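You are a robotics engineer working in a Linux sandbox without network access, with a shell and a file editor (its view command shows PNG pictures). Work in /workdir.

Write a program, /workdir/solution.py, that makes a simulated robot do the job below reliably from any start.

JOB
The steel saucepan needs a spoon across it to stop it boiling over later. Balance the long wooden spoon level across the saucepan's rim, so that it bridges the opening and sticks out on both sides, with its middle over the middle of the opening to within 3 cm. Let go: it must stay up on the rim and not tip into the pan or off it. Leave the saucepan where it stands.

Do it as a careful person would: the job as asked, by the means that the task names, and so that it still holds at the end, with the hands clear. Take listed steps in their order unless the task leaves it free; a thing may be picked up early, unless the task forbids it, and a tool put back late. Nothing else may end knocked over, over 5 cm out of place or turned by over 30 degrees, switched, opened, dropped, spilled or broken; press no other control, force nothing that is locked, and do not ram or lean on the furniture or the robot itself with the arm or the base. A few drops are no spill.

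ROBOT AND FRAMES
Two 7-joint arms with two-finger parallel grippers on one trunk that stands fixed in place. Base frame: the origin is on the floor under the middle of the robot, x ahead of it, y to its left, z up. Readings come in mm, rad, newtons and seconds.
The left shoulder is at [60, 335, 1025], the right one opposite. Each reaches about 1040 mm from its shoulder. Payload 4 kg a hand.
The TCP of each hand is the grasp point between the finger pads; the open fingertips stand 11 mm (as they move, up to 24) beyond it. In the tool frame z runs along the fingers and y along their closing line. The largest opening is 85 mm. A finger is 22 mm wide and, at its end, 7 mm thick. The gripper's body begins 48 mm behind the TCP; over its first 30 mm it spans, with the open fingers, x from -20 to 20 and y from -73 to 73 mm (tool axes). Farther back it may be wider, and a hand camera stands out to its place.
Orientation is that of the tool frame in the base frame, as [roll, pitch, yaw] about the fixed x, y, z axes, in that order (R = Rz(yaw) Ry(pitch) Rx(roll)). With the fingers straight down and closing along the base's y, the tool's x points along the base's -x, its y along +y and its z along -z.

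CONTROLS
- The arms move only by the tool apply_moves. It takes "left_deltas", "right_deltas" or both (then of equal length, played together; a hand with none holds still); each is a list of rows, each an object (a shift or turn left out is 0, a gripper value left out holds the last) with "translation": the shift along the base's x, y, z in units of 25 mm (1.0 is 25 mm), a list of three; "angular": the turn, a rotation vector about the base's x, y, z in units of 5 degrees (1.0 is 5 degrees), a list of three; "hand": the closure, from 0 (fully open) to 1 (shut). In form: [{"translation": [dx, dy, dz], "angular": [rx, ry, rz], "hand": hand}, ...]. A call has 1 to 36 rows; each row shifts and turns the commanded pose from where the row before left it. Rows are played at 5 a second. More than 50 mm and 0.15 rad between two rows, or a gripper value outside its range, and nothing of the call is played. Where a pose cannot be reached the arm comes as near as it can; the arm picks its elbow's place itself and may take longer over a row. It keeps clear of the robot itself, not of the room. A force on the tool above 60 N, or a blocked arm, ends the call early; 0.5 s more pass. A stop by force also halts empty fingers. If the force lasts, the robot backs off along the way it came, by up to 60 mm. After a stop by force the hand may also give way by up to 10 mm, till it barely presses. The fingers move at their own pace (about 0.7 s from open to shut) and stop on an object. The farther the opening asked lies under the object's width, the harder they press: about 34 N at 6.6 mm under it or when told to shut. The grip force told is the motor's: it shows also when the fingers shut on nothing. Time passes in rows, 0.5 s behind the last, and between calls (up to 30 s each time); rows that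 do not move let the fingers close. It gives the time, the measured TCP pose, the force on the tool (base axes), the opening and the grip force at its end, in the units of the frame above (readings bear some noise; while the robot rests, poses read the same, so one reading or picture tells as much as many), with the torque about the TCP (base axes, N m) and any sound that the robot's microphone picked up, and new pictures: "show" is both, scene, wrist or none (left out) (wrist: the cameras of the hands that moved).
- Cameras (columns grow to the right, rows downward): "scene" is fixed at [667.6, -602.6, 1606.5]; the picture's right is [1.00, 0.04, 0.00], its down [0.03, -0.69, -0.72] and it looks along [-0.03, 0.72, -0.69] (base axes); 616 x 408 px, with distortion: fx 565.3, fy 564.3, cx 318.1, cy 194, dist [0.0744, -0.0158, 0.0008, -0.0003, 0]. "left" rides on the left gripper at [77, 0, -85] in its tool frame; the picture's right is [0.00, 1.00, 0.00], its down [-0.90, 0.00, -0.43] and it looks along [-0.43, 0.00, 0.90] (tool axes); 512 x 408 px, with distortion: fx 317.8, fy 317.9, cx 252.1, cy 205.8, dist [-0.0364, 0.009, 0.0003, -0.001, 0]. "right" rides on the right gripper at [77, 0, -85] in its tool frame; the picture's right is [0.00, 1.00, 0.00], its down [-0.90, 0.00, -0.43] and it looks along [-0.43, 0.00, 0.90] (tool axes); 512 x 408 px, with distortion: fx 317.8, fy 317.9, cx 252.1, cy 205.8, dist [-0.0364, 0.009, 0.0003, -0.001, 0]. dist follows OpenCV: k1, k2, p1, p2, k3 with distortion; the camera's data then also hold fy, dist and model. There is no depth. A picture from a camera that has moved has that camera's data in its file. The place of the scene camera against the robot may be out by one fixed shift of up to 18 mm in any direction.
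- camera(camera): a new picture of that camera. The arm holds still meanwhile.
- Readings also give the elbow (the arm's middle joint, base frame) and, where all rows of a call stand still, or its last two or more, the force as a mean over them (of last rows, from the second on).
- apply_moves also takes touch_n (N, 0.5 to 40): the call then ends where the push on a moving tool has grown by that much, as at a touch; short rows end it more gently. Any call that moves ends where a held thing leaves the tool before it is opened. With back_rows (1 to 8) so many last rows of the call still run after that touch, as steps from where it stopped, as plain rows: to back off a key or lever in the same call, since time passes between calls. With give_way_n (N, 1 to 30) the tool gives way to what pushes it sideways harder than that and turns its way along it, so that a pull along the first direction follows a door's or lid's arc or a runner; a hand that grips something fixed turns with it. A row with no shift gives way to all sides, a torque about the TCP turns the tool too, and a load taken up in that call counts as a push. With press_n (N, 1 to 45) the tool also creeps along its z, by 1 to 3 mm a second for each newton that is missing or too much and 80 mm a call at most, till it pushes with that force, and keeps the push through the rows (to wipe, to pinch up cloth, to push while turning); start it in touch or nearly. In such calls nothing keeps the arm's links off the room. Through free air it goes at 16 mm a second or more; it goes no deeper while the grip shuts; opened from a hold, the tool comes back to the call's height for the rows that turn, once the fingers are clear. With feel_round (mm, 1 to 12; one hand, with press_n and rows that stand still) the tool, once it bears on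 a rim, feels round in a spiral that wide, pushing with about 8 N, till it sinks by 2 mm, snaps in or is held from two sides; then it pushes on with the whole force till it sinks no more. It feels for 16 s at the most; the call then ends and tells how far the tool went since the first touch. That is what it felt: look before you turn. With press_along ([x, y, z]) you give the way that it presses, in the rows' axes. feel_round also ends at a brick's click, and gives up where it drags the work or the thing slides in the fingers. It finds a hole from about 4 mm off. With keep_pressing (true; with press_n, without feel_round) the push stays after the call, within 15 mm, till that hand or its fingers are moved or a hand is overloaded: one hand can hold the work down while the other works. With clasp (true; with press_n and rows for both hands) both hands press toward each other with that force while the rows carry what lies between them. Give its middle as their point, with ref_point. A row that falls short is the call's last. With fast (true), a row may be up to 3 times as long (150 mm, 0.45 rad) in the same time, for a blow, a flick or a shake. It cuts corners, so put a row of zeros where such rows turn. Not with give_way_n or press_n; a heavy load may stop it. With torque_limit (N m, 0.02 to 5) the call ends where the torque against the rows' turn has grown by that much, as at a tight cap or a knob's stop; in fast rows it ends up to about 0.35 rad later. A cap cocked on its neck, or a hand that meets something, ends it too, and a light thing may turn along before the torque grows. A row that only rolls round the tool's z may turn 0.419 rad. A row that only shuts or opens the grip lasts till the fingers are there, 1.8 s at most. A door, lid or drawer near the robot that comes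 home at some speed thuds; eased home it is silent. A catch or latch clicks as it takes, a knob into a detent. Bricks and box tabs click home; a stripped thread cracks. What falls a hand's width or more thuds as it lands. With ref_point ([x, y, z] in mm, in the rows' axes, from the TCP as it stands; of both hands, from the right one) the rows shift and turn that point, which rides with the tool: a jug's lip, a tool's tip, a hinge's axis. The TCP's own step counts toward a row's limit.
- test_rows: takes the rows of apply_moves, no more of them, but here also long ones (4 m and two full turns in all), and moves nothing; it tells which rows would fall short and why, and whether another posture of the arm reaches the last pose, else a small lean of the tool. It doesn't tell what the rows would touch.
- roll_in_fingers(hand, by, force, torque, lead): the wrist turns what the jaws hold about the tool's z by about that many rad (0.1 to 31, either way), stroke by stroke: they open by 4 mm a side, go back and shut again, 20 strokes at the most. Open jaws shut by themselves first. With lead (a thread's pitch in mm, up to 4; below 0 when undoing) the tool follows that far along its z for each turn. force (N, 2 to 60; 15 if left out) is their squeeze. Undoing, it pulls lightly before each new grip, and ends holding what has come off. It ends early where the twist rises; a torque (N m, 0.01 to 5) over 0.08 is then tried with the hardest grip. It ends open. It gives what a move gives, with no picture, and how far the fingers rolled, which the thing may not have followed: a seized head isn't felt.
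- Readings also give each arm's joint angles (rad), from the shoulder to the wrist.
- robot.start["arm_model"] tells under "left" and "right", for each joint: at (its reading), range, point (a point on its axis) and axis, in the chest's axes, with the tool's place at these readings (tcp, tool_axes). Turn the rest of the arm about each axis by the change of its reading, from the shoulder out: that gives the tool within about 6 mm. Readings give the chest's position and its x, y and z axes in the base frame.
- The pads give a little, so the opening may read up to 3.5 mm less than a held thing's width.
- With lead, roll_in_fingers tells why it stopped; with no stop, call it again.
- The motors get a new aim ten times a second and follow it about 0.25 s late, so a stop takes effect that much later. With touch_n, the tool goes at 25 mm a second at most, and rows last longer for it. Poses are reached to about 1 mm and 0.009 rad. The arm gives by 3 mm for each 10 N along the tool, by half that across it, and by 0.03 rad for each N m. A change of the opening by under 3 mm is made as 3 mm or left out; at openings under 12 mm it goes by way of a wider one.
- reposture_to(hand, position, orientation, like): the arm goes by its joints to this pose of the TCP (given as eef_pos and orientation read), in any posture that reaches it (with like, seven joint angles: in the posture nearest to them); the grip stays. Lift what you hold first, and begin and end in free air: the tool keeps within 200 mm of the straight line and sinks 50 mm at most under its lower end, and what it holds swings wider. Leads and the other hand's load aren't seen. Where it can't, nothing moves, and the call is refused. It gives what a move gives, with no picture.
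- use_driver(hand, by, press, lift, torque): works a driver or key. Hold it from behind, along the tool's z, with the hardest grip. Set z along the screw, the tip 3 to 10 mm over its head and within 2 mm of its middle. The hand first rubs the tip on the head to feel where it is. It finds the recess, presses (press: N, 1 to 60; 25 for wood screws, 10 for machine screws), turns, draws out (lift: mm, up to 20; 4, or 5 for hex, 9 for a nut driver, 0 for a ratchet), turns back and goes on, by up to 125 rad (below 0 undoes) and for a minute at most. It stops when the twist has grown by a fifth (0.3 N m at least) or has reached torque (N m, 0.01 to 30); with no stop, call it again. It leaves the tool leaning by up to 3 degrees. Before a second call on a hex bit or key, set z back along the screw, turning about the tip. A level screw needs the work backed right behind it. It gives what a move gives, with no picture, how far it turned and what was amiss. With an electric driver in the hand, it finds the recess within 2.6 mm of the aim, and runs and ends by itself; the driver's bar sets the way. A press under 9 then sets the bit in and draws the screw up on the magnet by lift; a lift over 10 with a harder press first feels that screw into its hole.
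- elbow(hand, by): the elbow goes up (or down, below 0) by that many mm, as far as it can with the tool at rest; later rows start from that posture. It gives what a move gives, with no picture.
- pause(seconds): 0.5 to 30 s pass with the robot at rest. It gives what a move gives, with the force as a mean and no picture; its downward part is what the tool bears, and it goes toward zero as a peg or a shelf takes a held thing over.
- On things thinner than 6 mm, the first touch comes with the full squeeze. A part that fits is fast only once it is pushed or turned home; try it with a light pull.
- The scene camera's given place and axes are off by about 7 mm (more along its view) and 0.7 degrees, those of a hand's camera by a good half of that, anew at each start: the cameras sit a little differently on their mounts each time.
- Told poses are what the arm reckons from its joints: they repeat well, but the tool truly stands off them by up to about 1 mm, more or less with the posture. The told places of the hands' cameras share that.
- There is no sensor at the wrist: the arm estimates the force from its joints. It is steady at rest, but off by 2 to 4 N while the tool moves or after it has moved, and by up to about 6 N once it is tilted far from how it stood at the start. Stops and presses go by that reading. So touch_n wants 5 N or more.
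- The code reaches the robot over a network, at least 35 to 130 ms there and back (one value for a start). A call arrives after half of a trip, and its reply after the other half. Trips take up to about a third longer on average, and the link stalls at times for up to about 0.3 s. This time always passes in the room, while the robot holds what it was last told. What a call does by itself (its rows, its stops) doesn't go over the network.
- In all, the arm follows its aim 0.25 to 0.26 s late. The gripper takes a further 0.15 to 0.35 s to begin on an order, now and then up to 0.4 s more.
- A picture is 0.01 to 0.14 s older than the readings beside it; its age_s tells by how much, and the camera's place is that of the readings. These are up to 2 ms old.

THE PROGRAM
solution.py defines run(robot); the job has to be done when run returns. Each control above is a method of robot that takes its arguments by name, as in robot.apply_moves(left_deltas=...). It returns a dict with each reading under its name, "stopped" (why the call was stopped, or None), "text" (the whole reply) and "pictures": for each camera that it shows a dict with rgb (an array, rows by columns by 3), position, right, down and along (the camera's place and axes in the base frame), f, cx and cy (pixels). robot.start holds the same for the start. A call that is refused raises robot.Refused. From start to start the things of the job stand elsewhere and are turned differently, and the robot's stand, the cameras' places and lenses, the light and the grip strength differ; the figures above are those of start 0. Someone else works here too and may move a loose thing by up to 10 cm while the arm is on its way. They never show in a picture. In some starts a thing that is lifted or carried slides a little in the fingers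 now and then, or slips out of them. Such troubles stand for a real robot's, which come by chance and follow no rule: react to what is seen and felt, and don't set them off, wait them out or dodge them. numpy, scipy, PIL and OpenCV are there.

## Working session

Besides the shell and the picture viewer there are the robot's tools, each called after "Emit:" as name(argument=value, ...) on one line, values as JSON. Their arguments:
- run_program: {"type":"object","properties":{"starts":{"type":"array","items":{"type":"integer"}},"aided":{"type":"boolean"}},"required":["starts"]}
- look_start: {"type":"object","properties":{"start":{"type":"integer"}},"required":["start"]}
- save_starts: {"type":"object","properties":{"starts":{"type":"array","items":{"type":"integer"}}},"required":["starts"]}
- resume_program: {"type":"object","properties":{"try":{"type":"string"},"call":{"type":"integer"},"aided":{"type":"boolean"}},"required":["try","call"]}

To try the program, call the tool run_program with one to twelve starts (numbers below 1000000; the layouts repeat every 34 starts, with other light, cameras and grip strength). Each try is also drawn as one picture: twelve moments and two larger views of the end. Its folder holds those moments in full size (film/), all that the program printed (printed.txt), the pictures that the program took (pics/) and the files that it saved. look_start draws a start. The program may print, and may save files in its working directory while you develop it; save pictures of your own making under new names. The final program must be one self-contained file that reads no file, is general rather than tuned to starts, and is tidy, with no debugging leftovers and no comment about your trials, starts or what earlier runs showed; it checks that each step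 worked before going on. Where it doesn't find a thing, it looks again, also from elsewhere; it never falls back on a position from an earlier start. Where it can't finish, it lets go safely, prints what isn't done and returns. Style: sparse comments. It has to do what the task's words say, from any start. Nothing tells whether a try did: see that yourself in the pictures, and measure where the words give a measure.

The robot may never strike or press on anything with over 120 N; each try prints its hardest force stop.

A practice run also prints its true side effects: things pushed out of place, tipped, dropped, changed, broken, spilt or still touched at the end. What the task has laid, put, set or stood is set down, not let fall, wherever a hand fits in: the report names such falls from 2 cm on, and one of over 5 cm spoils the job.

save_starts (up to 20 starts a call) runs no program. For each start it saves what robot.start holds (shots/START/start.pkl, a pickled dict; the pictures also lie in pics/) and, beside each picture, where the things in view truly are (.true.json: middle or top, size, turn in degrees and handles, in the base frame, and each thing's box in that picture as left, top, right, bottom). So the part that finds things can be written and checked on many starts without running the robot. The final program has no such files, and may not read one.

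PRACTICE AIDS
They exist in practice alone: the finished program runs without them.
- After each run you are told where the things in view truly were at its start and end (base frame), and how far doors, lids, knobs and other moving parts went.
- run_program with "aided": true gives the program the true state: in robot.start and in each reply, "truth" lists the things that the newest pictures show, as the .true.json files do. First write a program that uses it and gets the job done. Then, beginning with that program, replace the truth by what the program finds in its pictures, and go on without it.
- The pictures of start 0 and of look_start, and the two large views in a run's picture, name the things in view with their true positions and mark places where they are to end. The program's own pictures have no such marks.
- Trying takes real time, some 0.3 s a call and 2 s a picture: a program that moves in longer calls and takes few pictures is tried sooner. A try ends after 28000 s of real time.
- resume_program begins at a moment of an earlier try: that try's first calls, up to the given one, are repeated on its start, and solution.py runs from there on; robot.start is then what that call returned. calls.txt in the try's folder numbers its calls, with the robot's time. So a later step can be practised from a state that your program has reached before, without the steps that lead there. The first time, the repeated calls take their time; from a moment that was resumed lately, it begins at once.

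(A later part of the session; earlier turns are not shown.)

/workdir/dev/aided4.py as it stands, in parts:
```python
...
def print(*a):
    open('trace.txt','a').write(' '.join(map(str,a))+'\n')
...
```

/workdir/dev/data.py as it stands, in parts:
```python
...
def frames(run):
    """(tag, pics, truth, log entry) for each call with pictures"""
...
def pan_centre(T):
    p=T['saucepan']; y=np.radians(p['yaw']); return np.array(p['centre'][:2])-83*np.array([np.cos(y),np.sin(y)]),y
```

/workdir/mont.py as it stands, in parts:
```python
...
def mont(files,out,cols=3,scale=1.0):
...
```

View /workdir/mine/a.png

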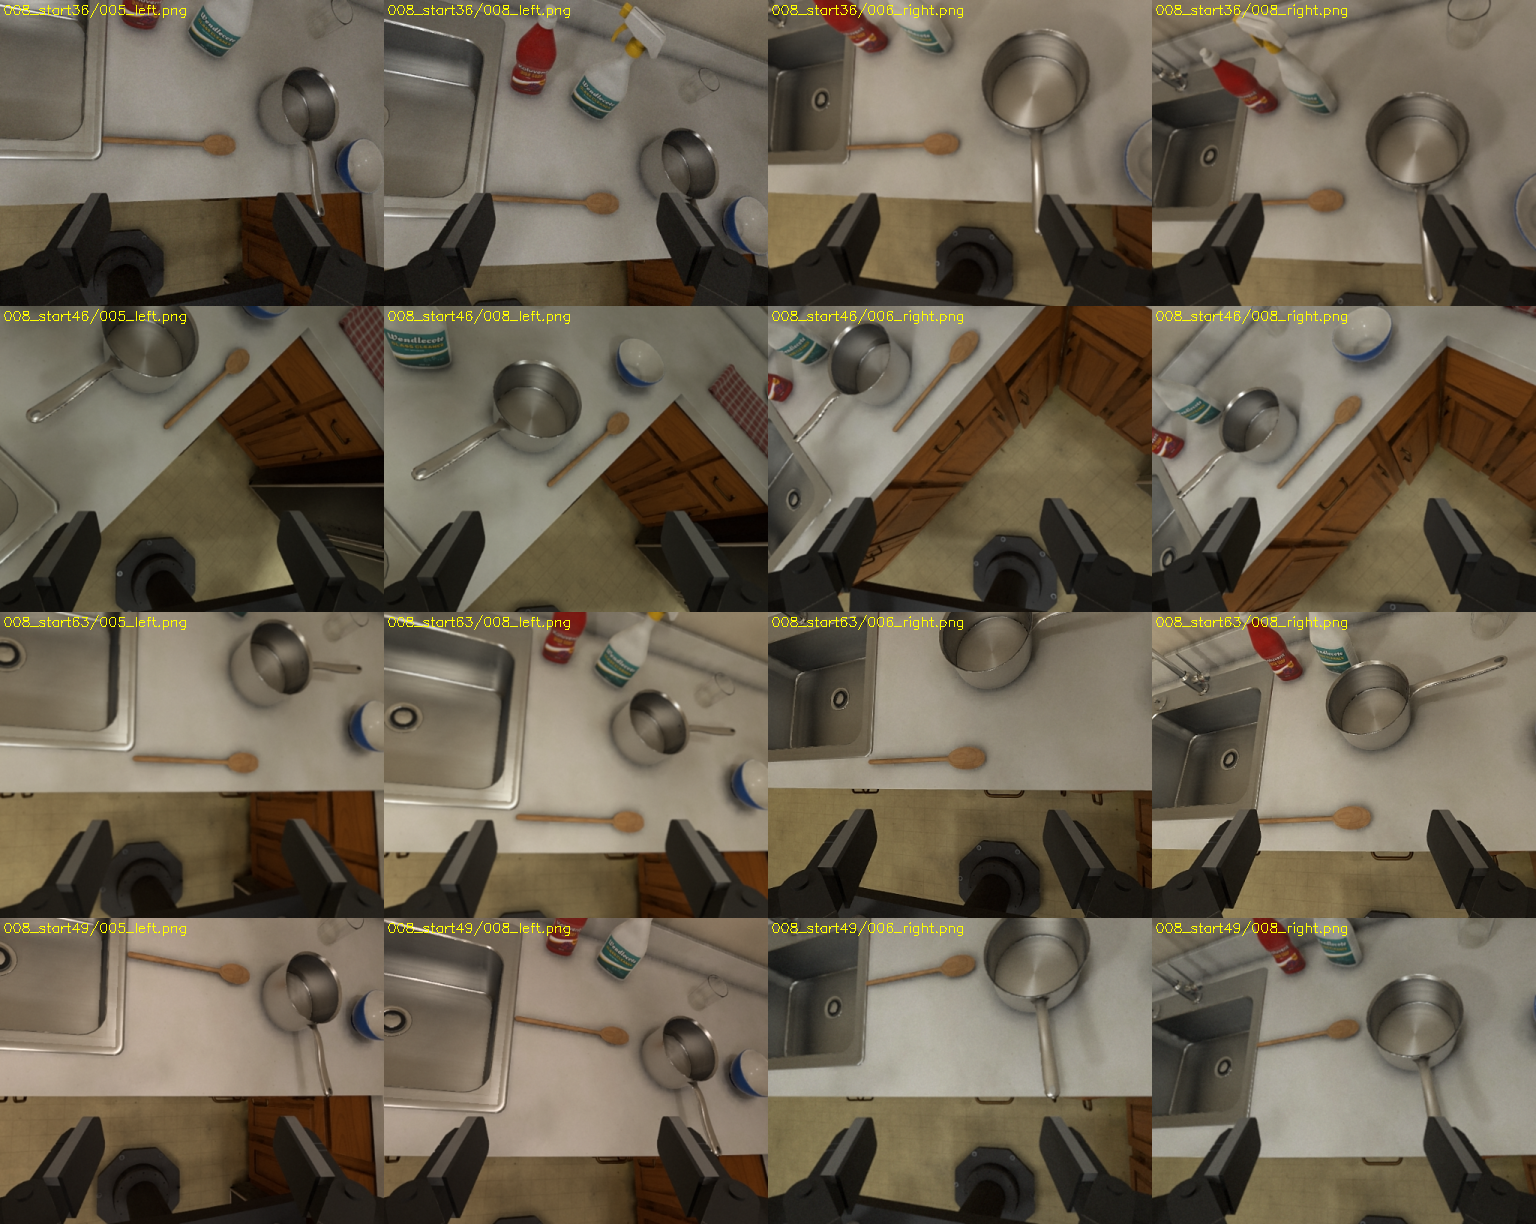

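```bash
mkdir -p /workdir/src && cd /workdir && cat > src/a_see.py <<'E'
"""Lay the wooden spoon level across the saucepan's rim, its middle over the middle of the opening."""
import itertools
from collections import namedtuple

import cv2
import numpy as np
from scipy.spatial import cKDTree
from scipy.spatial.transform import Rotation

UP = np.array([0.0, 0.0, 1.0])
rad = np.radians

# Spoon frame: origin midway along the shaft's axis, x toward the head, z up. Lengths are in mm.
SPOON_HALF = 149.5
SHAFT_RADIUS = 5.7
HEAD_CENTRE = np.array([107.0, 0.0, 4.0])
HEAD_RADII = np.array([43.0, 24.0, 6.0])

PAN_RADIUS = 89.0
PAN_HEIGHT = 92.5
PAN_HANDLE_END = 255.0

Pose = namedtuple("Pose", "at axes")
Pan = namedtuple("Pan", "at heading")


def unit(vector):
    return vector / np.linalg.norm(vector, axis=-1, keepdims=True)


def wrap(angle):
    return (angle + np.pi) % (2 * np.pi) - np.pi


def bearing(vector):
    return np.arctan2(vector[..., 1], vector[..., 0])


def compass(angle):
    return np.stack([np.cos(angle), np.sin(angle), np.zeros_like(angle)], -1)


def frame_along(direction):
    x = unit(direction)
    y = unit(np.cross(UP, x))
    return np.stack([x, y, np.cross(x, y)], -1)


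def ramp(value, zero, one):
    return np.clip((value - zero) / (one - zero), 0, 1)


class View:
    """One picture with its camera model, a brightness map and a map of how much each pixel looks like the spoon's wood."""

    def __init__(self, name, picture):
        self.origin = np.array(picture["position"], float)
        self.axes = np.array([picture[key] for key in ("right", "down", "along")], float)
        self.focal = np.array([picture["f"], picture.get("fy", picture["f"])], float)
        self.centre = np.array([picture["cx"], picture["cy"]], float)
        self.dist = np.array(picture.get("dist", np.zeros(5)), float)
        self.slack = 3.0 if name == "scene" else 1.0
        log = np.log(cv2.GaussianBlur(np.asarray(picture["rgb"], np.float32), (0, 0), 0.8) + 8)
        self.light = log.mean(2)
        red, yellow = log[..., 0] - log[..., 1], log[..., 1] - log[..., 2]
        grey = (self.light > np.percentile(self.light, 45)) & (abs(red) < 0.25) & (abs(yellow) < 0.28)
        if grey.any():
            red, yellow = red - np.median(red[grey]), yellow - np.median(yellow[grey])
        self.wood = np.minimum(ramp(red, 0.03, 0.22), ramp(yellow, 0.03, 0.28))
        self.wood *= ramp(red, 0.46, 0.36) * ramp(yellow, 0.70, 0.56)

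    def project(self, points):
        local = (points - self.origin) @ self.axes.T
        depth = np.maximum(local[..., 2], 1e-3)
        x, y = np.clip(local[..., 0] / depth, -2, 2), np.clip(local[..., 1] / depth, -2, 2)
        k1, k2, p1, p2, k3 = self.dist
        r = np.minimum(x * x + y * y, 1.5)
        gain = 1 + r * (k1 + r * (k2 + r * k3))
        bent = [x * gain + 2 * p1 * x * y + p2 * (r + 2 * x * x), y * gain + p1 * (r + 2 * y * y) + 2 * p2 * x * y]
        return np.stack(bent, -1) * self.focal + self.centre

    def sample(self, image, points):
        """Values of the image at a 2-D grid of points in space; nan outside the picture."""
        pixels = self.project(points).astype(np.float32)
        return cv2.remap(image, pixels, None, cv2.INTER_LINEAR, borderValue=np.nan)

    def rays(self, pixels):
        flat = (np.array(pixels, float).reshape(-1, 1, 2) - self.centre) / self.focal
        flat = cv2.undistortPoints(flat, np.eye(3), self.dist)[:, 0]
        return unit(np.c_[flat, np.ones(len(flat))] @ self.axes)


def spoon_outline(spoon, eye):
    """Points and outward normals of the spoon's outline as seen from the eye, and the part (0 shaft, 1 head, 2 tail) of each."""
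    eye = (eye - spoon.at) @ spoon.axes
    x = np.array([1.0, 0.0, 0.0])
    axis = np.linspace(-140, 55, 16)[:, None] * x
    side = unit(np.cross(x, eye))
    sight = unit((eye - HEAD_CENTRE) / HEAD_RADII)
    across = unit(np.cross(x, sight))
    turn = np.linspace(-2.5, 2.5, 24)[:, None]
    ring = np.cos(turn) * np.cross(sight, across) + np.sin(turn) * across
    tail = -SPOON_HALF * x
    backward = unit(np.cross(side, eye - tail))
    backward = backward * -np.sign(backward[0])
    points = [axis + SHAFT_RADIUS * side, axis - SHAFT_RADIUS * side, HEAD_CENTRE + ring * HEAD_RADII,
              tail + np.outer([-1.5, -0.5, 0.5, 1.5], side)]
    normals = [np.tile(side, (16, 1)), np.tile(-side, (16, 1)), unit(ring / HEAD_RADII), np.tile(backward, (4, 1))]
    parts = np.repeat([0, 1, 2], [32, 24, 4])
    return spoon.at + np.vstack(points) @ spoon.axes.T, np.vstack(normals) @ spoon.axes.T, parts


def wood_edges(view, points, normals, reach):
    """How far along each normal the wood ends; nan where no such edge is in reach."""
    pixel = np.linalg.norm(points - view.origin, axis=1).mean() / view.focal[0]
    span = max(2 * pixel, 1.5)
    steps = np.arange(-reach, reach + 0.01, 0.5)
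    line = points[:, None] + steps[:, None] * normals[:, None]
    inner, outer = (view.sample(view.wood, line + way * span * normals[:, None]) for way in (-1, 1))
    drop = np.nan_to_num(inner - outer) * (inner > 0.6)
    best = steps[np.argmax(drop * (1 - 0.3 * (steps / reach) ** 2), 1)]
    weight = np.maximum(drop - 0.6 * drop.max(1, keepdims=True), 0) * (abs(steps - best[:, None]) <= 2 * span) + 1e-9
    return np.where(drop.max(1) > 0.4, weight @ steps / weight.sum(1), np.nan), pixel


def fit_spoon(views, spoon, reach=12, height_trust=0.0, pitch_trust=0.0, pivot=0.0):
    """Pull the model's outline onto the wood's edges in all views, each camera being allowed its own small offset.

    The trusts (1/mm, 1/rad) hold the guess's height at the pivot and its pitch.
    Returns the pose and, for each view, the matched share of shaft, head and tail.
    """
    guess = spoon
    offsets = np.zeros((len(views), 3))
    size = 5 + offsets.size
    for reach_now in np.geomspace(reach, 4, 7):
        matrix, wanted, matched = [], [], []
        for k, view in enumerate(views):
            points, normals, parts = spoon_outline(spoon, view.origin - offsets[k])
            miss, pixel = wood_edges(view, points + offsets[k], normals, reach_now)
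            matched.append([np.mean(abs(miss[parts == part]) < 1.5 + pixel) for part in range(3)])
            weight = np.nan_to_num(1 / np.sqrt(1 + (3 * miss / reach_now) ** 2)) / (0.6 + pixel)
            lever = np.cross(points - spoon.at, normals)
            rows = np.zeros((len(points) + 3, size))
            rows[:-3, :5] = np.c_[normals, lever @ UP, -lever @ spoon.axes[:, 1]] * weight[:, None]
            trust = 1 / (view.slack * (2 + 0.005 * np.linalg.norm(spoon.at - view.origin)))
            rows[:, 5 + 3 * k:8 + 3 * k] = np.vstack([normals * weight[:, None], trust * np.eye(3)])
            matrix.append(rows)
            wanted.append(np.r_[np.nan_to_num(miss) * weight, -trust * offsets[k]])
        sag = guess.axes[2, 0] - spoon.axes[2, 0]
        rows = np.zeros((7, size))
        rows[:, :5] = np.vstack([np.diag([0.05, 0.05, 0.05, 5, 5]), height_trust * np.array([0, 0, 1, 0, pivot]),
                                 pitch_trust * np.eye(5)[4]])
        matrix.append(rows)
        wanted.append(np.r_[np.zeros(5), height_trust * (guess.at[2] - spoon.at[2] + pivot * sag), pitch_trust * sag])
        step = np.linalg.lstsq(np.vstack(matrix), np.concatenate(wanted), rcond=None)[0]
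        turn = Rotation.from_rotvec(step[3] * UP - step[4] * spoon.axes[:, 1])
        spoon = Pose(spoon.at + step[:3], frame_along(turn.apply(spoon.axes[:, 0])))
        offsets += step[5:].reshape(-1, 3)
    return spoon, np.array(matched)


def spoon_guesses(view, heights):
    """For each wood-coloured blob, all the poses whose head and shaft would fall on it."""
    mask = cv2.morphologyEx((view.wood > 0.6).astype(np.uint8), cv2.MORPH_OPEN, np.ones((2, 2), np.uint8))
    _, labels, stats, _ = cv2.connectedComponentsWithStats(mask)
    depth = cv2.distanceTransform(mask, cv2.DIST_L2, 5)
    blobs = [np.argwhere(labels == k) for k in np.flatnonzero(stats[:, cv2.CC_STAT_AREA] > 120) if k]
    for blob in sorted(blobs, key=lambda pixels: -depth[tuple(pixels.T)].max())[:4]:
        thickness = depth[tuple(blob.T)]
        head = blob[thickness > 0.85 * thickness.max()].mean(0)
        span = np.linalg.norm(blob - head, axis=1)
        head_ray, tail_ray = view.rays([head[::-1], blob[span > 0.9 * span.max()].mean(0)[::-1]])
        if thickness.max() < 3 or head_ray[2] > -0.2 or head_ray @ tail_ray > 0.9999:
            continue
        slant = rad(np.arange(-72, 73, 3))[:, None]
        forward = np.sin(slant) * head_ray - np.cos(slant) * unit(tail_ray - (tail_ray @ head_ray) * head_ray)
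        axes = frame_along(forward[abs(forward[:, 2]) < 0.85])
        heads = view.origin + (heights - view.origin[2])[:, None] / head_ray[2] * head_ray
        if len(axes):
            yield (heads[:, None] - axes @ HEAD_CENTRE).reshape(-1, 3), np.tile(axes, (len(heads), 1, 1))


def find_spoon(views, heights):
    """The spoon's pose, searched with its head at the given heights; None if it isn't seen well."""
    body = [(s, 0, 0) for s in np.linspace(-142, 50, 8)] + [(107 + s, t, 4) for s, t in ((-28, 0), (32, 0), (0, 17), (0, -17))]
    beside = [(s, t, 0) for s in (-120, -40, 40) for t in (-22, 22)] + [(107, -38, 4), (107, 38, 4), (165, 0, 4), (-165, 0, 0)]
    probes = np.array(body + beside, float)
    signs = np.r_[np.full(len(body), 1 / len(body)), np.full(len(beside), -1 / len(beside))]
    spread = [cv2.GaussianBlur(cv2.dilate(view.wood, np.ones((5, 5))), (0, 0), 1.5) for view in views]
    guesses = []
    for source in views:
        for places, axes in spoon_guesses(source, heights):
            points = places[:, None] + probes @ axes.transpose(0, 2, 1)
            score = sum(np.nan_to_num(view.sample(wood, points)) @ signs for view, wood in zip(views, spread))
            score -= 0.1 * abs(axes[:, 2, 0])
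            guesses.append((score.max(), Pose(places[score.argmax()], axes[score.argmax()])))
    guesses.sort(key=lambda guess: -guess[0])
    fits = [fit_spoon(views, guess, reach=16) for _, guess in guesses[:4]]
    fits = [(spoon, matched) for spoon, matched in fits
            if matched[:, 1].max() > 0.5 and matched[:, 0].max() > 0.4 and (matched[:, :2].mean(1) > 0.25).sum() > 1]
    return max(fits, key=lambda fit: (fit[1] @ [0.45, 0.45, 0.1]).sum())[0] if fits else None
E
cat > dev/common.py <<'E'
import sys,glob,time; sys.path[:0]=['/workdir','/workdir/dev']
from data import *; from mont import mont
import types
def load():
    m=types.ModuleType('sol'); src=''.join(open(f).read()+'\n\n' for f in sorted(glob.glob('/workdir/src/*.py')))
    exec(compile(src,'sol','exec'),m.__dict__); return m
S=load()
np.set_printoptions(precision=1,suppress=True,linewidth=170)
def surveys():
    for run in sorted(glob.glob('runs/00[89]_*')+glob.glob('runs/010_*'),key=lambda r:int(r.split('start')[1])):
        V={}
        for tag,P,T,e in frames(run):
            for k,p in P.items(): V[tag,k]=p
        yield run,V,T
def true_spoon(T):
    sp=T['wooden spoon']; c=np.array(sp['centre']); y=np.radians(sp['yaw']); h=np.array(sp['handles'][0])
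    return c,y,h
E
cat > dev/t_spoon.py <<'E'
from common import *
E=[]
for run,V,T in surveys():
    views=[S.View(k,V[t,k]) for t,k in (('A','left'),('A','right'),('B','left'),('B','right'),('A','scene'))]
    t0=time.time(); sp=S.find_spoon(views,np.arange(780,1150,8.)); dt=time.time()-t0
    c,y,h=true_spoon(T)
    if sp is None: print(run,'NONE'); continue
    _,m=S.fit_spoon(views,sp,reach=12)
    e=np.r_[sp.at[:2]-c[:2],sp.at[2]-h[2],np.degrees(S.wrap(S.bearing(sp.axes[:,0])-y)),np.degrees(sp.axes[2,0])]; E.append(e)
    print(run,e,round(dt,1),m.ravel())
E=np.array(E); print(E.mean(0),E.std(0),abs(E).max(0))
E
python dev/t_spoon.py
```

```text
runs/008_start34 [ 3.5  1.7  5.8  0.1 -1.8] 0.3 [1.  1.  1.  1.  1.  1.  1.  1.  1.  1.  1.  1.  1.  0.6 1. ]
runs/009_start35 [-1.7  0.2 -0.6  0.1 -0.4] 0.2 [1.  1.  1.  1.  1.  1.  1.  1.  1.  1.  1.  1.  0.8 1.  1. ]
runs/008_start36 [ 3.3  1.6 -3.9 -0.2 -1.2] 0.2 [1.  1.  1.  1.  1.  1.  0.9 1.  0.  0.6 1.  1.  1.  1.  1. ]
runs/009_start37 [ 2.1  2.6 -1.8 -0.2 -0.5] 0.2 [1.  1.  1.  1.  1.  1.  1.  0.1 1.  1.  1.  1.  1.  1.  1. ]
runs/008_start38 [ 3.4  0.5  0.6 -0.2 -0.3] 0.2 [1.  1.  1.  1.  1.  1.  0.6 1.  0.  0.4 1.  0.  1.  1.  1. ]
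runs/008_start39 [ 1.3 -3.1 -1.8 -0.1 -0.4] 0.2 [1.  1.  1.  1.  1.  1.  1.  0.8 1.  1.  1.  1.  1.  0.8 1. ]
runs/009_start40 [ 2.4 -3.  -3.5  0.  -0.6] 0.2 [1.  1.  1.  1.  1.  1.  0.9 1.  0.  0.5 1.  0.  1.  1.  1. ]
runs/009_start41 [ 1.6 -1.4 -4.5 -0.2  1. ] 0.2 [1. 1. 1. 1. 1. 1. 1. 0. 1. 1. 1. 1. 1. 1. 1.]
runs/008_start42 [ 2.9 -1.9 -1.5 -0.2  0.3] 0.2 [1.  1.  1.  1.  1.  1.  1.  0.6 1.  1.  1.  1.  1.  1.  1. ]
runs/009_start43 [ 1.4  3.  -1.6 -0.1 -1.1] 0.3 [1.  1.  1.  1.  1.  1.  1.  1.  1.  0.8 1.  1.  1.  1.  1. ]
runs/009_start44 [ 2.7 -2.  -5.  -0.1 -0.4] 0.2 [1.  1.  1.  1.  1.  1.  0.5 0.8 1.  0.9 0.5 1.  1.  1.  1. ]
runs/009_start45 [-0.9  6.6 -3.7  0.1 -3.4] 0.2 [1.  1.  1.  1.  1.  1.  1.  1.  1.  0.8 1.  0.  1.  1.  1. ]
runs/008_start46 [ 0.3  1.2 -3.4 -0.3 -0.2] 0.2 [1. 1. 1. 1. 1. 1. 1. 1. 1. 1. 1. 1. 1. 1. 1.]
runs/009_start47 [ 2.9 -1.  -3.5 -0.1 -0.5] 0.2 [1.  1.  1.  1.  1.  1.  0.6 1.  0.  0.4 1.  0.  1.  1.  1. ]
runs/009_start48 [ 4.8 -0.3  1.4  0.  -0.4] 0.2 [1.  1.  1.  1.  1.  1.  0.9 1.  0.  0.6 1.  0.  1.  1.  1. ]
runs/008_start49 [-0.7  3.7  1.5 -0.  -0.2] 0.3 [1. 1. 1. 1. 1. 1. 1. 1. 1. 1. 1. 1. 1. 1. 1.]
runs/009_start50 [-0.5  1.1  1.5  0.1  0.3] 0.2 [1. 1. 1. 1. 1. 1. 1. 1. 1. 1. 1. 1. 1. 1. 1.]
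runs/009_start51 [ 1.2 -5.1  3.1 -0.2  1. ] 0.2 [1.  1.  1.  1.  1.  1.  0.9 1.  0.  0.6 1.  0.  1.  1.  1. ]
runs/010_start52 [ 3.2 -0.2 -3.7 -0.3  0.5] 0.2 [1.  1.  1.  1.  1.  1.  1.  1.  1.  0.9 1.  0.  1.  1.  1. ]
runs/008_start53 [-1.3  0.3  3.2  0.3 -0.8] 0.2 [1.  1.  1.  1.  1.  1.  0.8 1.  0.  0.4 1.  0.  1.  1.  1. ]
runs/008_start54 [ 2.7 -2.7 -3.6  0.   0.2] 0.2 [1.  1.  1.  1.  1.  1.  1.  0.2 1.  1.  1.  1.  1.  1.  1. ]
runs/008_start55 [ 3.7  2.4 -6.8 -0.2 -1.8] 0.2 [1.  1.  1.  1.  1.  1.  0.8 1.  0.  0.4 1.  0.  1.  1.  1. ]
runs/008_start56 [ 3.1 -0.1  3.8 -0.  -0.8] 0.2 [1.  1.  1.  1.  1.  1.  1.  1.  1.  1.  1.  1.  1.  0.4 1. ]
runs/010_start57 [ 2.3  3.5  2.   0.3 -1.3] 0.2 [1. 1. 1. 1. 1. 1. 1. 1. 1. 1. 1. 1. 1. 1. 1.]
runs/010_start58 [-0.6  2.1  4.   0.1 -2.1] 0.2 [1.  1.  1.  1.  1.  1.  0.9 1.  0.  0.6 1.  0.  1.  0.5 1. ]
runs/010_start59 [ 3.8  0.1 -1.2  0.4 -0.6] 0.2 [1. 1. 1. 1. 1. 1. 1. 1. 1. 1. 1. 1. 1. 1. 1.]
runs/010_start60 [ 0.  -0.4 -1.6  0.1  0.2] 0.2 [1.  1.  1.  1.  1.  1.  1.  1.  1.  0.8 1.  0.  1.  0.5 1. ]
runs/010_start61 [ 3.5 -2.9  1.9  0.3 -0.5] 0.2 [1. 1. 1. 1. 1. 1. 1. 1. 1. 1. 1. 1. 1. 1. 1.]
runs/010_start62 [ 4.2  1.4 -5.4 -0.  -0.5] 0.2 [1. 1. 1. 1. 1. 1. 1. 1. 1. 1. 1. 1. 1. 1. 1.]
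runs/008_start63 [-0.8 -2.6 -2.7 -0.2  0.1] 0.3 [1.  1.  1.  1.  1.  1.  1.  1.  1.  0.9 1.  0.  1.  1.  1. ]
runs/010_start64 [ 0.3  5.3 -2.9  0.3 -2.3] 0.2 [1.  1.  1.  1.  0.6 1.  1.  1.  1.  0.8 0.6 0.  1.  1.  1. ]
runs/010_start65 [ 4.1 -0.8 -2.5 -0.2 -0.3] 0.2 [1.  1.  1.  1.  1.  1.  0.7 1.  0.  0.2 1.  0.  1.  1.  1. ]
runs/010_start66 [ 3.5  2.3 -6.7  0.1 -1.6] 0.2 [1.  1.  1.  1.  1.  1.  1.  1.  1.  0.8 1.  0.  1.  1.  1. ]
runs/010_start67 [ 3.7  1.  -2.7  0.1 -0.7] 0.2 [1.  1.  1.  1.  1.  1.  0.9 1.  0.  0.6 1.  0.  1.  1.  1. ]
[ 1.9  0.4 -1.3 -0.  -0.6] [1.8 2.5 3.1 0.2 0.9] [4.8 6.6 6.8 0.4 3.4]
```

```bash
cd /workdir && cat > src/b_pan.py <<'E'
def edge_map(view, grid):
    """Edges of the picture laid out on a level grid, as complex numbers whose phase is twice the edge normal's bearing."""
    light = view.sample(view.light, grid)
    slope = np.nan_to_num(cv2.Sobel(light, cv2.CV_32F, 0, 1) + 1j * cv2.Sobel(light, cv2.CV_32F, 1, 0))
    clear = 1 - ramp(cv2.dilate(np.nan_to_num(view.sample(view.wood, grid)), np.ones((5, 5))), 0.5, 0.8)
    return (slope ** 2 / (abs(slope) ** 2 + 0.2) * clear).astype(np.complex64)


def ring_response(edges, radii, cell):
    """How well rings of these radii about each grid point agree with the edges, from 0 to 1."""
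    half = int(max(radii) / cell) + 3
    x, y = np.mgrid[-half:half + 1, -half:half + 1] * cell
    ring = sum(np.exp(-((np.hypot(x, y) - radius) / cell) ** 2) for radius in radii)
    ring = ring * np.exp(2j * np.arctan2(y, x)) / ring.sum()
    return sum(cv2.filter2D(part(edges), -1, part(ring), borderType=cv2.BORDER_CONSTANT) for part in (np.real, np.imag))


def find_pan(views, level):
    """The middle of the pan's opening and the bearing of its handle; None if it isn't seen well."""
    cell = 2.0
    x, y = np.mgrid[150:1250:cell, -850:850:cell]
    grid = np.stack([x, y, np.full_like(x, level + PAN_HEIGHT - 2)], -1)
    rims, scores, total = [], [], 0
    for view in views:
        rims.append(edge_map(view, grid))
        floor = edge_map(view, grid - (PAN_HEIGHT - 5) * UP)
        scores.append(ring_response(rims[-1], (82, PAN_RADIUS), cell))
        score = scores[-1] + 0.6 * ring_response(floor, (79,), cell)
        slack = 2 * int(2 * view.slack) + 1
        total = total + cv2.GaussianBlur(cv2.dilate(score, np.ones((slack, slack))), (0, 0), 1.5) / np.sqrt(view.slack)
    peak = np.array(np.unravel_index(total.argmax(), total.shape))
    near = np.linalg.norm(grid - grid[tuple(peak)], axis=2)
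    sightings, weights = [], []
    for view, score in zip(views, scores):
        local = np.where(near < 6 + 6 * view.slack, score, 0)
        sightings.append(grid.reshape(-1, 3)[local.argmax()])
        weights.append(max(local.max() - 0.12, 0) / view.slack ** 2)
    DBG.append((total.max(),np.where(near>40,total,0).max(),[np.where(near < 6 + 6 * v.slack, s, 0).max() for v,s in zip(views,scores)]))
    if max(weights) < 0.08:
        return None
    centre = np.average(sightings, 0, weights)
    angles = rad(np.arange(0, 360, 2.0))[:, None, None]
    out, aside = np.mgrid[100:240:4.0, -18:19:2.0]
    cells = (out + 1j * aside) * np.exp(1j * angles) / cell
    votes = 0
    for edges, sighting in zip(rims, sightings):
        spots = cells + complex(*(sighting - grid[0, 0])[:2]) / cell
        rows, columns = (np.clip(np.rint(part), 0, size - 1).astype(int) for part, size in zip((spots.real, spots.imag), x.shape))
        lengthwise = -(edges[rows, columns] * np.exp(-2j * angles)).real
        votes = votes + np.sqrt(np.prod([np.maximum(side.max(2).mean(1), 0) for side in np.array_split(lengthwise, 2, 2)], 0))
    votes = sum(np.roll(votes, k) for k in (-1, 0, 1))
    DBG.append((votes.max()/3,np.where(abs(wrap(angles.ravel()-angles.ravel()[votes.argmax()]))>0.3,votes,0).max()/3))
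    return Pan(centre + 2 * UP, angles.ravel()[votes.argmax()])
DBG=[]
E
cat > dev/t_pan.py <<'E'
from common import *
np.set_printoptions(precision=2)
E=[]
for run,V,T in surveys():
    views=[S.View(k,V[t,k]) for t,k in (('A','left'),('A','right'),('B','left'),('B','right'),('A','scene'))]
    sp=S.find_spoon(views,np.arange(780,1150,8.))
    t0=time.time(); S.DBG.clear(); pan=S.find_pan(views,sp.at[2]-6); dt=time.time()-t0
    c,y=pan_centre(T)
    if pan is None: print(run,'NONE',S.DBG); continue
    e=np.r_[pan.at[:2]-c,pan.at[2]-1006.5,np.degrees(S.wrap(pan.heading-y))]; E.append(e)
    print(run[-7:],e.round(1),round(dt,1),np.array(S.DBG[0][:2]),np.array(S.DBG[0][2]),np.array(S.DBG[1]))
E=np.array(E); print(E.mean(0),E.std(0),abs(E).max(0))
E
python dev/t_pan.py
```

```text
start34 [1.  3.9 7.8 0. ] 0.9 [3.04 0.78] [0.49 0.52 0.5  0.5  0.55] [2.38 0.76]
start35 [-3.7  4.7 -0.6  0. ] 0.8 [2.75 0.93] [0.44 0.48 0.4  0.49 0.47] [2.87 0.94]
start36 [-0.   5.7 -1.9  1. ] 0.9 [3.02 1.01] [0.43 0.52 0.45 0.52 0.52] [3.43 1.48]
start37 [-0.7  7.2 -1.8  0. ] 0.8 [2.84 0.9 ] [0.5  0.47 0.44 0.45 0.57] [2.57 0.86]
start38 [0.  0.3 0.6 0. ] 0.8 [2.35 0.86] [0.49 0.29 0.48 0.48 0.44] [3.29 1.19]
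start39 [-0.3  0.9 -1.8  0. ] 0.8 [2.76 0.71] [0.48 0.5  0.47 0.49 0.42] [1.81 0.6 ]
start40 [ 0.8 -3.  -3.5  0. ] 0.8 [3.04 0.91] [0.48 0.59 0.29 0.61 0.45] [3.11 1.48]
start41 [ 0.8 -0.4 -4.5  0. ] 0.8 [3.06 0.9 ] [0.49 0.57 0.48 0.54 0.53] [2.45 0.66]
start42 [ 1.6 -1.  -1.5  1. ] 0.9 [2.66 0.84] [0.49 0.43 0.47 0.5  0.48] [3.62 1.1 ]
start43 [-3.3  5.2  0.4  0. ] 0.8 [2.89 0.8 ] [0.46 0.54 0.44 0.45 0.33] [2.61 1.71]
start44 [ 0.9  8.1 -5.   0. ] 0.8 [1.99 0.8 ] [0.4  0.21 0.41 0.28 0.51] [2.4  0.41]
start45 [-2.7  9.3 -1.7  0. ] 0.8 [2.98 0.94] [0.51 0.5  0.52 0.5  0.5 ] [2.36 0.83]
start46 [ 1.5  1.2 -3.4 -1. ] 0.8 [2.37 0.66] [0.33 0.47 0.46 0.46 0.49] [3.43 1.26]
start47 [ 0.8  2.2 -3.5  0. ] 0.8 [2.81 0.86] [0.5  0.52 0.35 0.54 0.45] [2.82 1.28]
start48 [1.2 2.2 1.4 0. ] 0.8 [2.91 0.9 ] [0.53 0.46 0.54 0.51 0.49] [1.81 0.64]
start49 [-1.8  6.5  2.5 -1. ] 0.8 [2.82 0.81] [0.45 0.41 0.45 0.51 0.49] [3.76 0.91]
start50 [-2.8  4.2  1.5  0. ] 0.8 [3.03 0.8 ] [0.5  0.48 0.52 0.55 0.55] [1.69 0.55]
start51 [ 0.2 -1.5  3.1  0. ] 0.8 [3.19 0.92] [0.49 0.59 0.44 0.45 0.62] [3.12 1.39]
start52 [ 3.2 -1.8 -3.7  0. ] 0.8 [2.95 0.87] [0.5  0.51 0.48 0.49 0.53] [2.11 0.74]
start53 [-3.2  2.2  3.2 -1. ] 0.8 [2.84 0.83] [0.48 0.55 0.39 0.53 0.52] [3.71 1.15]
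start54 [ 1.1 -2.  -3.6 -1. ] 0.8 [2.88 0.76] [0.45 0.54 0.43 0.54 0.5 ] [3.83 0.92]
start55 [ 2.3  4.3 -6.8  0. ] 0.8 [2.27 0.91] [0.38 0.41 0.19 0.42 0.35] [2.95 1.63]
start56 [-0.3  2.5  5.8  0. ] 0.8 [2.9 0.9] [0.5  0.46 0.49 0.53 0.42] [1.81 0.8 ]
start57 [ 2.9  8.4  4.  -1. ] 0.8 [2.76 0.81] [0.44 0.57 0.45 0.46 0.25] [2.69 1.57]
start58 [-4.5  4.6  6.   0. ] 0.9 [3.07 0.93] [0.49 0.52 0.27 0.52 0.48] [3.06 1.57]
start59 [ 3.8  1.5 -1.2  0. ] 0.9 [2.62 1.02] [0.46 0.45 0.46 0.46 0.5 ] [1.78 0.93]
start60 [-1.3  2.4 -1.6  0. ] 0.8 [2.82 0.9 ] [0.48 0.58 0.3  0.56 0.48] [3.15 1.33]
start61 [ 2.3 -1.2  1.9  0. ] 0.8 [2.62 0.91] [0.47 0.32 0.47 0.5  0.49] [1.83 0.81]
start62 [ 3.   2.  -5.4 -1. ] 0.8 [2.88 0.97] [0.42 0.54 0.42 0.53 0.5 ] [4.   0.75]
start63 [-0.9 -1.6 -2.7 -2. ] 0.9 [2.64 0.87] [0.52 0.29 0.51 0.46 0.56] [2.91 1.04]
start64 [-0.5  6.3 -0.9  0. ] 0.9 [2.62 1.22] [0.45 0.48 0.33 0.51 0.47] [3.48 1.33]
start65 [ 1.4 -1.2 -2.5 -1. ] 0.9 [2.78 1.  ] [0.49 0.56 0.41 0.56 0.43] [4.05 1.51]
start66 [ 2.   2.2 -6.7  0. ] 0.9 [3.06 0.89] [0.5  0.52 0.5  0.51 0.52] [2.22 0.82]
start67 [ 1.3  2.1 -2.7  0. ] 0.9 [2.56 0.96] [0.46 0.5  0.33 0.53 0.37] [3.8  1.39]
[ 0.18  2.55 -0.85 -0.21] [2.07 3.25 3.53 0.58] [4.46 9.32 7.79 2.  ]
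```

```bash
cd /workdir && cat > src/c_clutter.py <<'E'
def find_clutter(first, second, level):
    """Points of the things that stand on the counter, from two pictures taken a step apart along the picture's rows."""
    if (second.origin - first.origin) @ first.axes[0] < 0:
        first, second = second, first
    height, width = first.light.shape
    pixels = np.stack(np.meshgrid(np.arange(width), np.arange(height)), -1)
    rays = np.dstack([(pixels - first.centre) / first.focal, np.ones((height, width))]) @ first.axes
    images = []
    for view in (first, second):
        light = np.nan_to_num(view.sample(view.light, view.origin + rays), nan=view.light.mean())
        images.append(np.clip(128 + 220 * (light - cv2.GaussianBlur(light, (0, 0), 5)), 0, 255).astype(np.uint8))
    matcher = cv2.StereoSGBM_create(0, 80, 7, 400, 1600, disp12MaxDiff=1, uniquenessRatio=20,
                                    speckleWindowSize=150, speckleRange=1)
    shift = matcher.compute(*images) / 16
    textured = cv2.blur(abs(cv2.Sobel(first.light, cv2.CV_32F, 1, 0)), (3, 3)) > 0.3
    good = (shift > 8) & textured
    base = (second.origin - first.origin) @ first.axes[0]
    points = first.origin + rays[good] * (first.focal[0] * base / shift[good])[:, None]
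    points = points[(points[:, 2] > level + 35) & (points[:, 2] < level + 300)]
    cells, counts = np.unique(np.rint(points / 15), axis=0, return_counts=True)
    return 15 * cells[counts >= 8]
E
cat > dev/t_clut.py <<'E'
from common import *
ims=[]
for run,V,T in surveys():
    n=int(run.split('start')[1])
    if n not in (36,38,46,49,55,63,56,64,40,59,65,58): continue
    t0=time.time()
    P=np.vstack([S.find_clutter(S.View(k,V['B',k]),S.View(k,V['C',k]),914) for k in ('left','right')]); dt=time.time()-t0
    im=np.full((400,520,3),255,np.uint8)
    f=lambda p:(int((650-p[1])*0.4),int((1250-p[0])*0.4))
    for p in sorted(P,key=lambda p:p[2]):
        col=cv2.applyColorMap(np.uint8([[(p[2]-914)/300*255]]),cv2.COLORMAP_TURBO)[0,0]
        cv2.circle(im,f(p),3,tuple(map(int,col)),-1)
    c,y=pan_centre(T); cv2.circle(im,f(c),int(89*.4),(0,0,0),1); cv2.line(im,f(c),f(c+255*np.array([np.cos(y),np.sin(y)])),(0,0,0),1)
    c,y,h=true_spoon(T); u=150*np.array([np.cos(y),np.sin(y),0]); cv2.line(im,f(c-u),f(c+u),(0,100,200),2)
    for k,t in T.items():
        if k not in('saucepan','wooden spoon'): cv2.drawMarker(im,f(t['centre']),(0,0,0),0,8); cv2.putText(im,k[:6],f(t['centre']),0,0.4,(0,0,0))
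    cv2.putText(im,f'{n} {len(P)} {dt:.1f}',(3,14),0,0.5,(0,0,0)); cv2.rectangle(im,(0,0),(519,399),(0,0,0))
    ims.append(im)
mont(ims,'mine/a.png',3,1)
E
python dev/t_clut.py
cat > dev/t_close.py <<'E'
from common import *
np.set_printoptions(precision=1)
import collections
E=collections.defaultdict(list)
for run in sorted(glob.glob('runs/00[45]*')):
    own=None; keep={}
    for tag,P,T,e in frames(run):
        keep.update(P)
        hands=[k for k in P if k!='scene']
        if tag=='hover1': own=hands[0]
        if tag in('hover1','touch','closed','lift0','lift1','over','rim') and own in P:
            if e[own+'_width']<5: continue
            c,y,h=true_spoon(T); u=np.array([np.cos(y),np.sin(y),0])
            g=S.Pose(np.r_[c[:2]+[4,-4],h[2]],S.frame_along(u))
            sp,m=S.fit_spoon([S.View(own,P[own])],g,reach=14,height_trust=0.5,pitch_trust=20)
            d=sp.at-np.r_[c[:2],h[2]]
            r=np.r_[d@g.axes,np.degrees(S.wrap(S.bearing(sp.axes[:,0])-y)),np.degrees(sp.axes[2,0]),m[0]*100]; E[tag].append(r)
        if tag in('over','end0') and len(hands)==1 and 'scene' not in P:
            views=[S.View(k,p) for k,p in keep.items()]; S.DBG.clear()
            pan=S.find_pan(views,914); c,y=pan_centre(T)
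            sp=S.find_spoon(views,np.arange(900,1130,8.)); cs,ys,h=true_spoon(T)
            print(run[5:],tag,list(keep),None if pan is None else np.r_[pan.at[:2]-c,np.degrees(S.wrap(pan.heading-y))],(np.array(S.DBG[0][:2])*100).round(),(np.array(S.DBG[0][2])*100).round(),None if sp is None else np.r_[sp.at[:2]-cs[:2],sp.at[2]-h[2],np.degrees(sp.axes[2,0])])
for k,v in E.items(): v=np.array(v); print(k,len(v),'mean',v.mean(0),'std',v.std(0)[:5],'min',v.min(0)[5:],'max',abs(v).max(0)[:5])
E
python dev/t_close.py
```

```text
004_start0 over ['scene', 'right', 'left'] [ 0.6  1.8 -2. ] [116.  43.] [34. 32. 31.] [ 3.5  2.3 -2.8 -0.3]
004_start0 end0 ['scene', 'right', 'left'] [-0.4  2.7  0. ] [137.  39.] [45. 42. 44.] [ 2.7  0.8 -3.4  0.2]
004_start15 over ['scene', 'right', 'left'] [ 0.6 -4.9 -1. ] [138.  59.] [40. 39. 42.] [-2.6 -1.2  2.4  1. ]
004_start5 over ['scene', 'right', 'left'] [-0.1  1.8  0. ] [112.  47.] [32. 35. 30.] [-0.1 -4.9 -3.   0.3]
004_start5 end0 ['scene', 'right', 'left'] [1. 3. 0.] [106.  47.] [34. 40. 35.] [ 0.4 -0.6  2.4 -0.2]
005_start1 over ['scene', 'right', 'left'] [ 1.9 -2.9  0. ] [131.  59.] [31. 46. 34.] [ 1.8 -2.  -4.6 -0.3]
005_start10 over ['scene', 'right', 'left'] [ 0.3 -1.7 -2. ] [116.  42.] [40. 35. 30.] [ 4.8 -1.  -3.2 -0.2]
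005_start10 end0 ['scene', 'right', 'left'] [ 1.2 -0.  -2. ] [143.  49.] [51. 40. 49.] [ 5.2 -1.1 -2.1 -0.3]
005_start12 over ['scene', 'right', 'left'] [-1.5  0.3  1. ] [99. 41.] [25. 39. 22.] [ 5.7  1.5 -0.5 -0.3]
005_start12 end0 ['scene', 'right', 'left'] [ 1.9 -1.1  1. ] [123.  38.] [36. 35. 49.] [ 0.5  4.4  2.5 -0.7]
005_start2 over ['scene', 'right', 'left'] [ 4.2  1.8 -1. ] [124.  43.] [37. 32. 41.] [ 4.2 -2.5  0.4 -0. ]
005_start22 over ['scene', 'right', 'left'] [ 1.8  8.9 -2. ] [109.  40.] [22. 37. 34.] [ 4.4  7.3 -0.7 -1.6]
005_start22 end0 ['scene', 'right', 'left'] [ 0.9  8.5 -2. ] [124.  45.] [47. 40. 38.] [ 2.7  1.6 -0.1 -0.4]
005_start3 over ['scene', 'right', 'left'] [ 1.5  2.7 -2. ] [128.  41.] [42. 34. 42.] [ 3.6  2.7  4.4 -0.2]
005_start4 over ['scene', 'right', 'left'] [-5.8  3.3  2. ] [98. 45.] [36. 32. 37.] [ -6.1  -6.5 -12.3  -0.1]
005_start4 end0 ['scene', 'right', 'left'] [-4.6  0.2  2. ] [100.  47.] [35. 44. 32.] [ 0.  -4.1 -5.  -0. ]
005_start49 over ['scene', 'right', 'left'] [-1.7  1.2 -1. ] [157.  42.] [39. 41. 47.] [ 0.   3.3 -3.7 -2.5]
005_start49 end0 ['scene', 'right', 'left'] [-1.2  2.2 -1. ] [146.  44.] [47. 37. 47.] [ 0.7  4.9 -2.6  0. ]
005_start6 over ['scene', 'right', 'left'] [ 0.   1.1 -2. ] [111.  41.] [36. 31. 31.] [ 0.9  0.7  2.9 -0.2]
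005_start6 end0 ['scene', 'right', 'left'] [0.9 2.1 0. ] [146.  43.] [51. 44. 43.] [ 0.3  1.7  2.7 -1.1]
005_start7 over ['scene', 'right', 'left'] [ 0.2  3.3 -2. ] [74. 34.] [36. 26.  2.] [  9.5 -13.5 -67.4  24.5]
005_start7 end0 ['scene', 'right', 'left'] [-1.7 -0.3 -4. ] [92. 35.] [48. 36.  2.] [ 3.1 -1.  -7.8 -0.5]
005_start8 over ['scene', 'right', 'left'] [  4.8 -10.4   1. ] [98. 34.] [35. 27. 42.] [-3.3  3.8 12.4 -0.9]
005_start8 end0 ['scene', 'right', 'left'] [ 2.6 -6.1  1. ] [114.  53.] [39. 39. 47.] [ 1.  -1.6  4.4 -0.7]
005_start9 over ['scene', 'right', 'left'] [0.2 2.  0. ] [125.  53.] [33. 35. 39.] [ 0.1  3.9  3.8 -1.9]
hover1 16 mean [ 0.7  1.4  0.  -0.  -0.4 66.2 79.7 15.6] std [2.5 2.6 0.2 0.3 1.4] min [31.2 12.5  0. ] max [6.1 7.1 0.6 0.6 3. ]
touch 15 mean [ 0.8  1.8 -0.   0.   0.3 59.6 55.   6.7] std [2.  1.9 0.  0.3 2. ] min [37.5  0.   0. ] max [4.  7.2 0.  0.6 4.1]
closed 14 mean [ 0.8  1.9 -0.   0.2  0.1 58.9 54.5  0. ] std [2.5 1.8 0.  0.3 2.2] min [37.5  0.   0. ] max [4.7 6.8 0.1 0.6 3.8]
lift0 13 mean [ 1.5  1.9  0.   0.1 -0.7 59.4 54.5  0. ] std [2.3 1.7 0.  0.4 1.9] min [28.1  0.   0. ] max [4.6 6.3 0.  0.8 4.1]
lift1 10 mean [ 2.   1.3  0.   0.2 -0.7 59.7 50.   0. ] std [1.7 0.9 0.  0.4 1.8] min [28.1  0.   0. ] max [4.9 2.7 0.  0.8 4.1]
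over 10 mean [ 0.3  1.2  0.   0.  -0.3 58.4 46.7  0. ] std [2.8 1.1 0.  0.3 2.1] min [28.1  0.   0. ] max [6.  2.8 0.1 0.5 3.8]
rim 10 mean [ 0.7  1.3  0.   0.1 -0.5 59.4 57.9  0. ] std [2.  1.1 0.  0.3 2. ] min [37.5  0.   0. ] max [4.9 3.4 0.  0.5 4.2]
```

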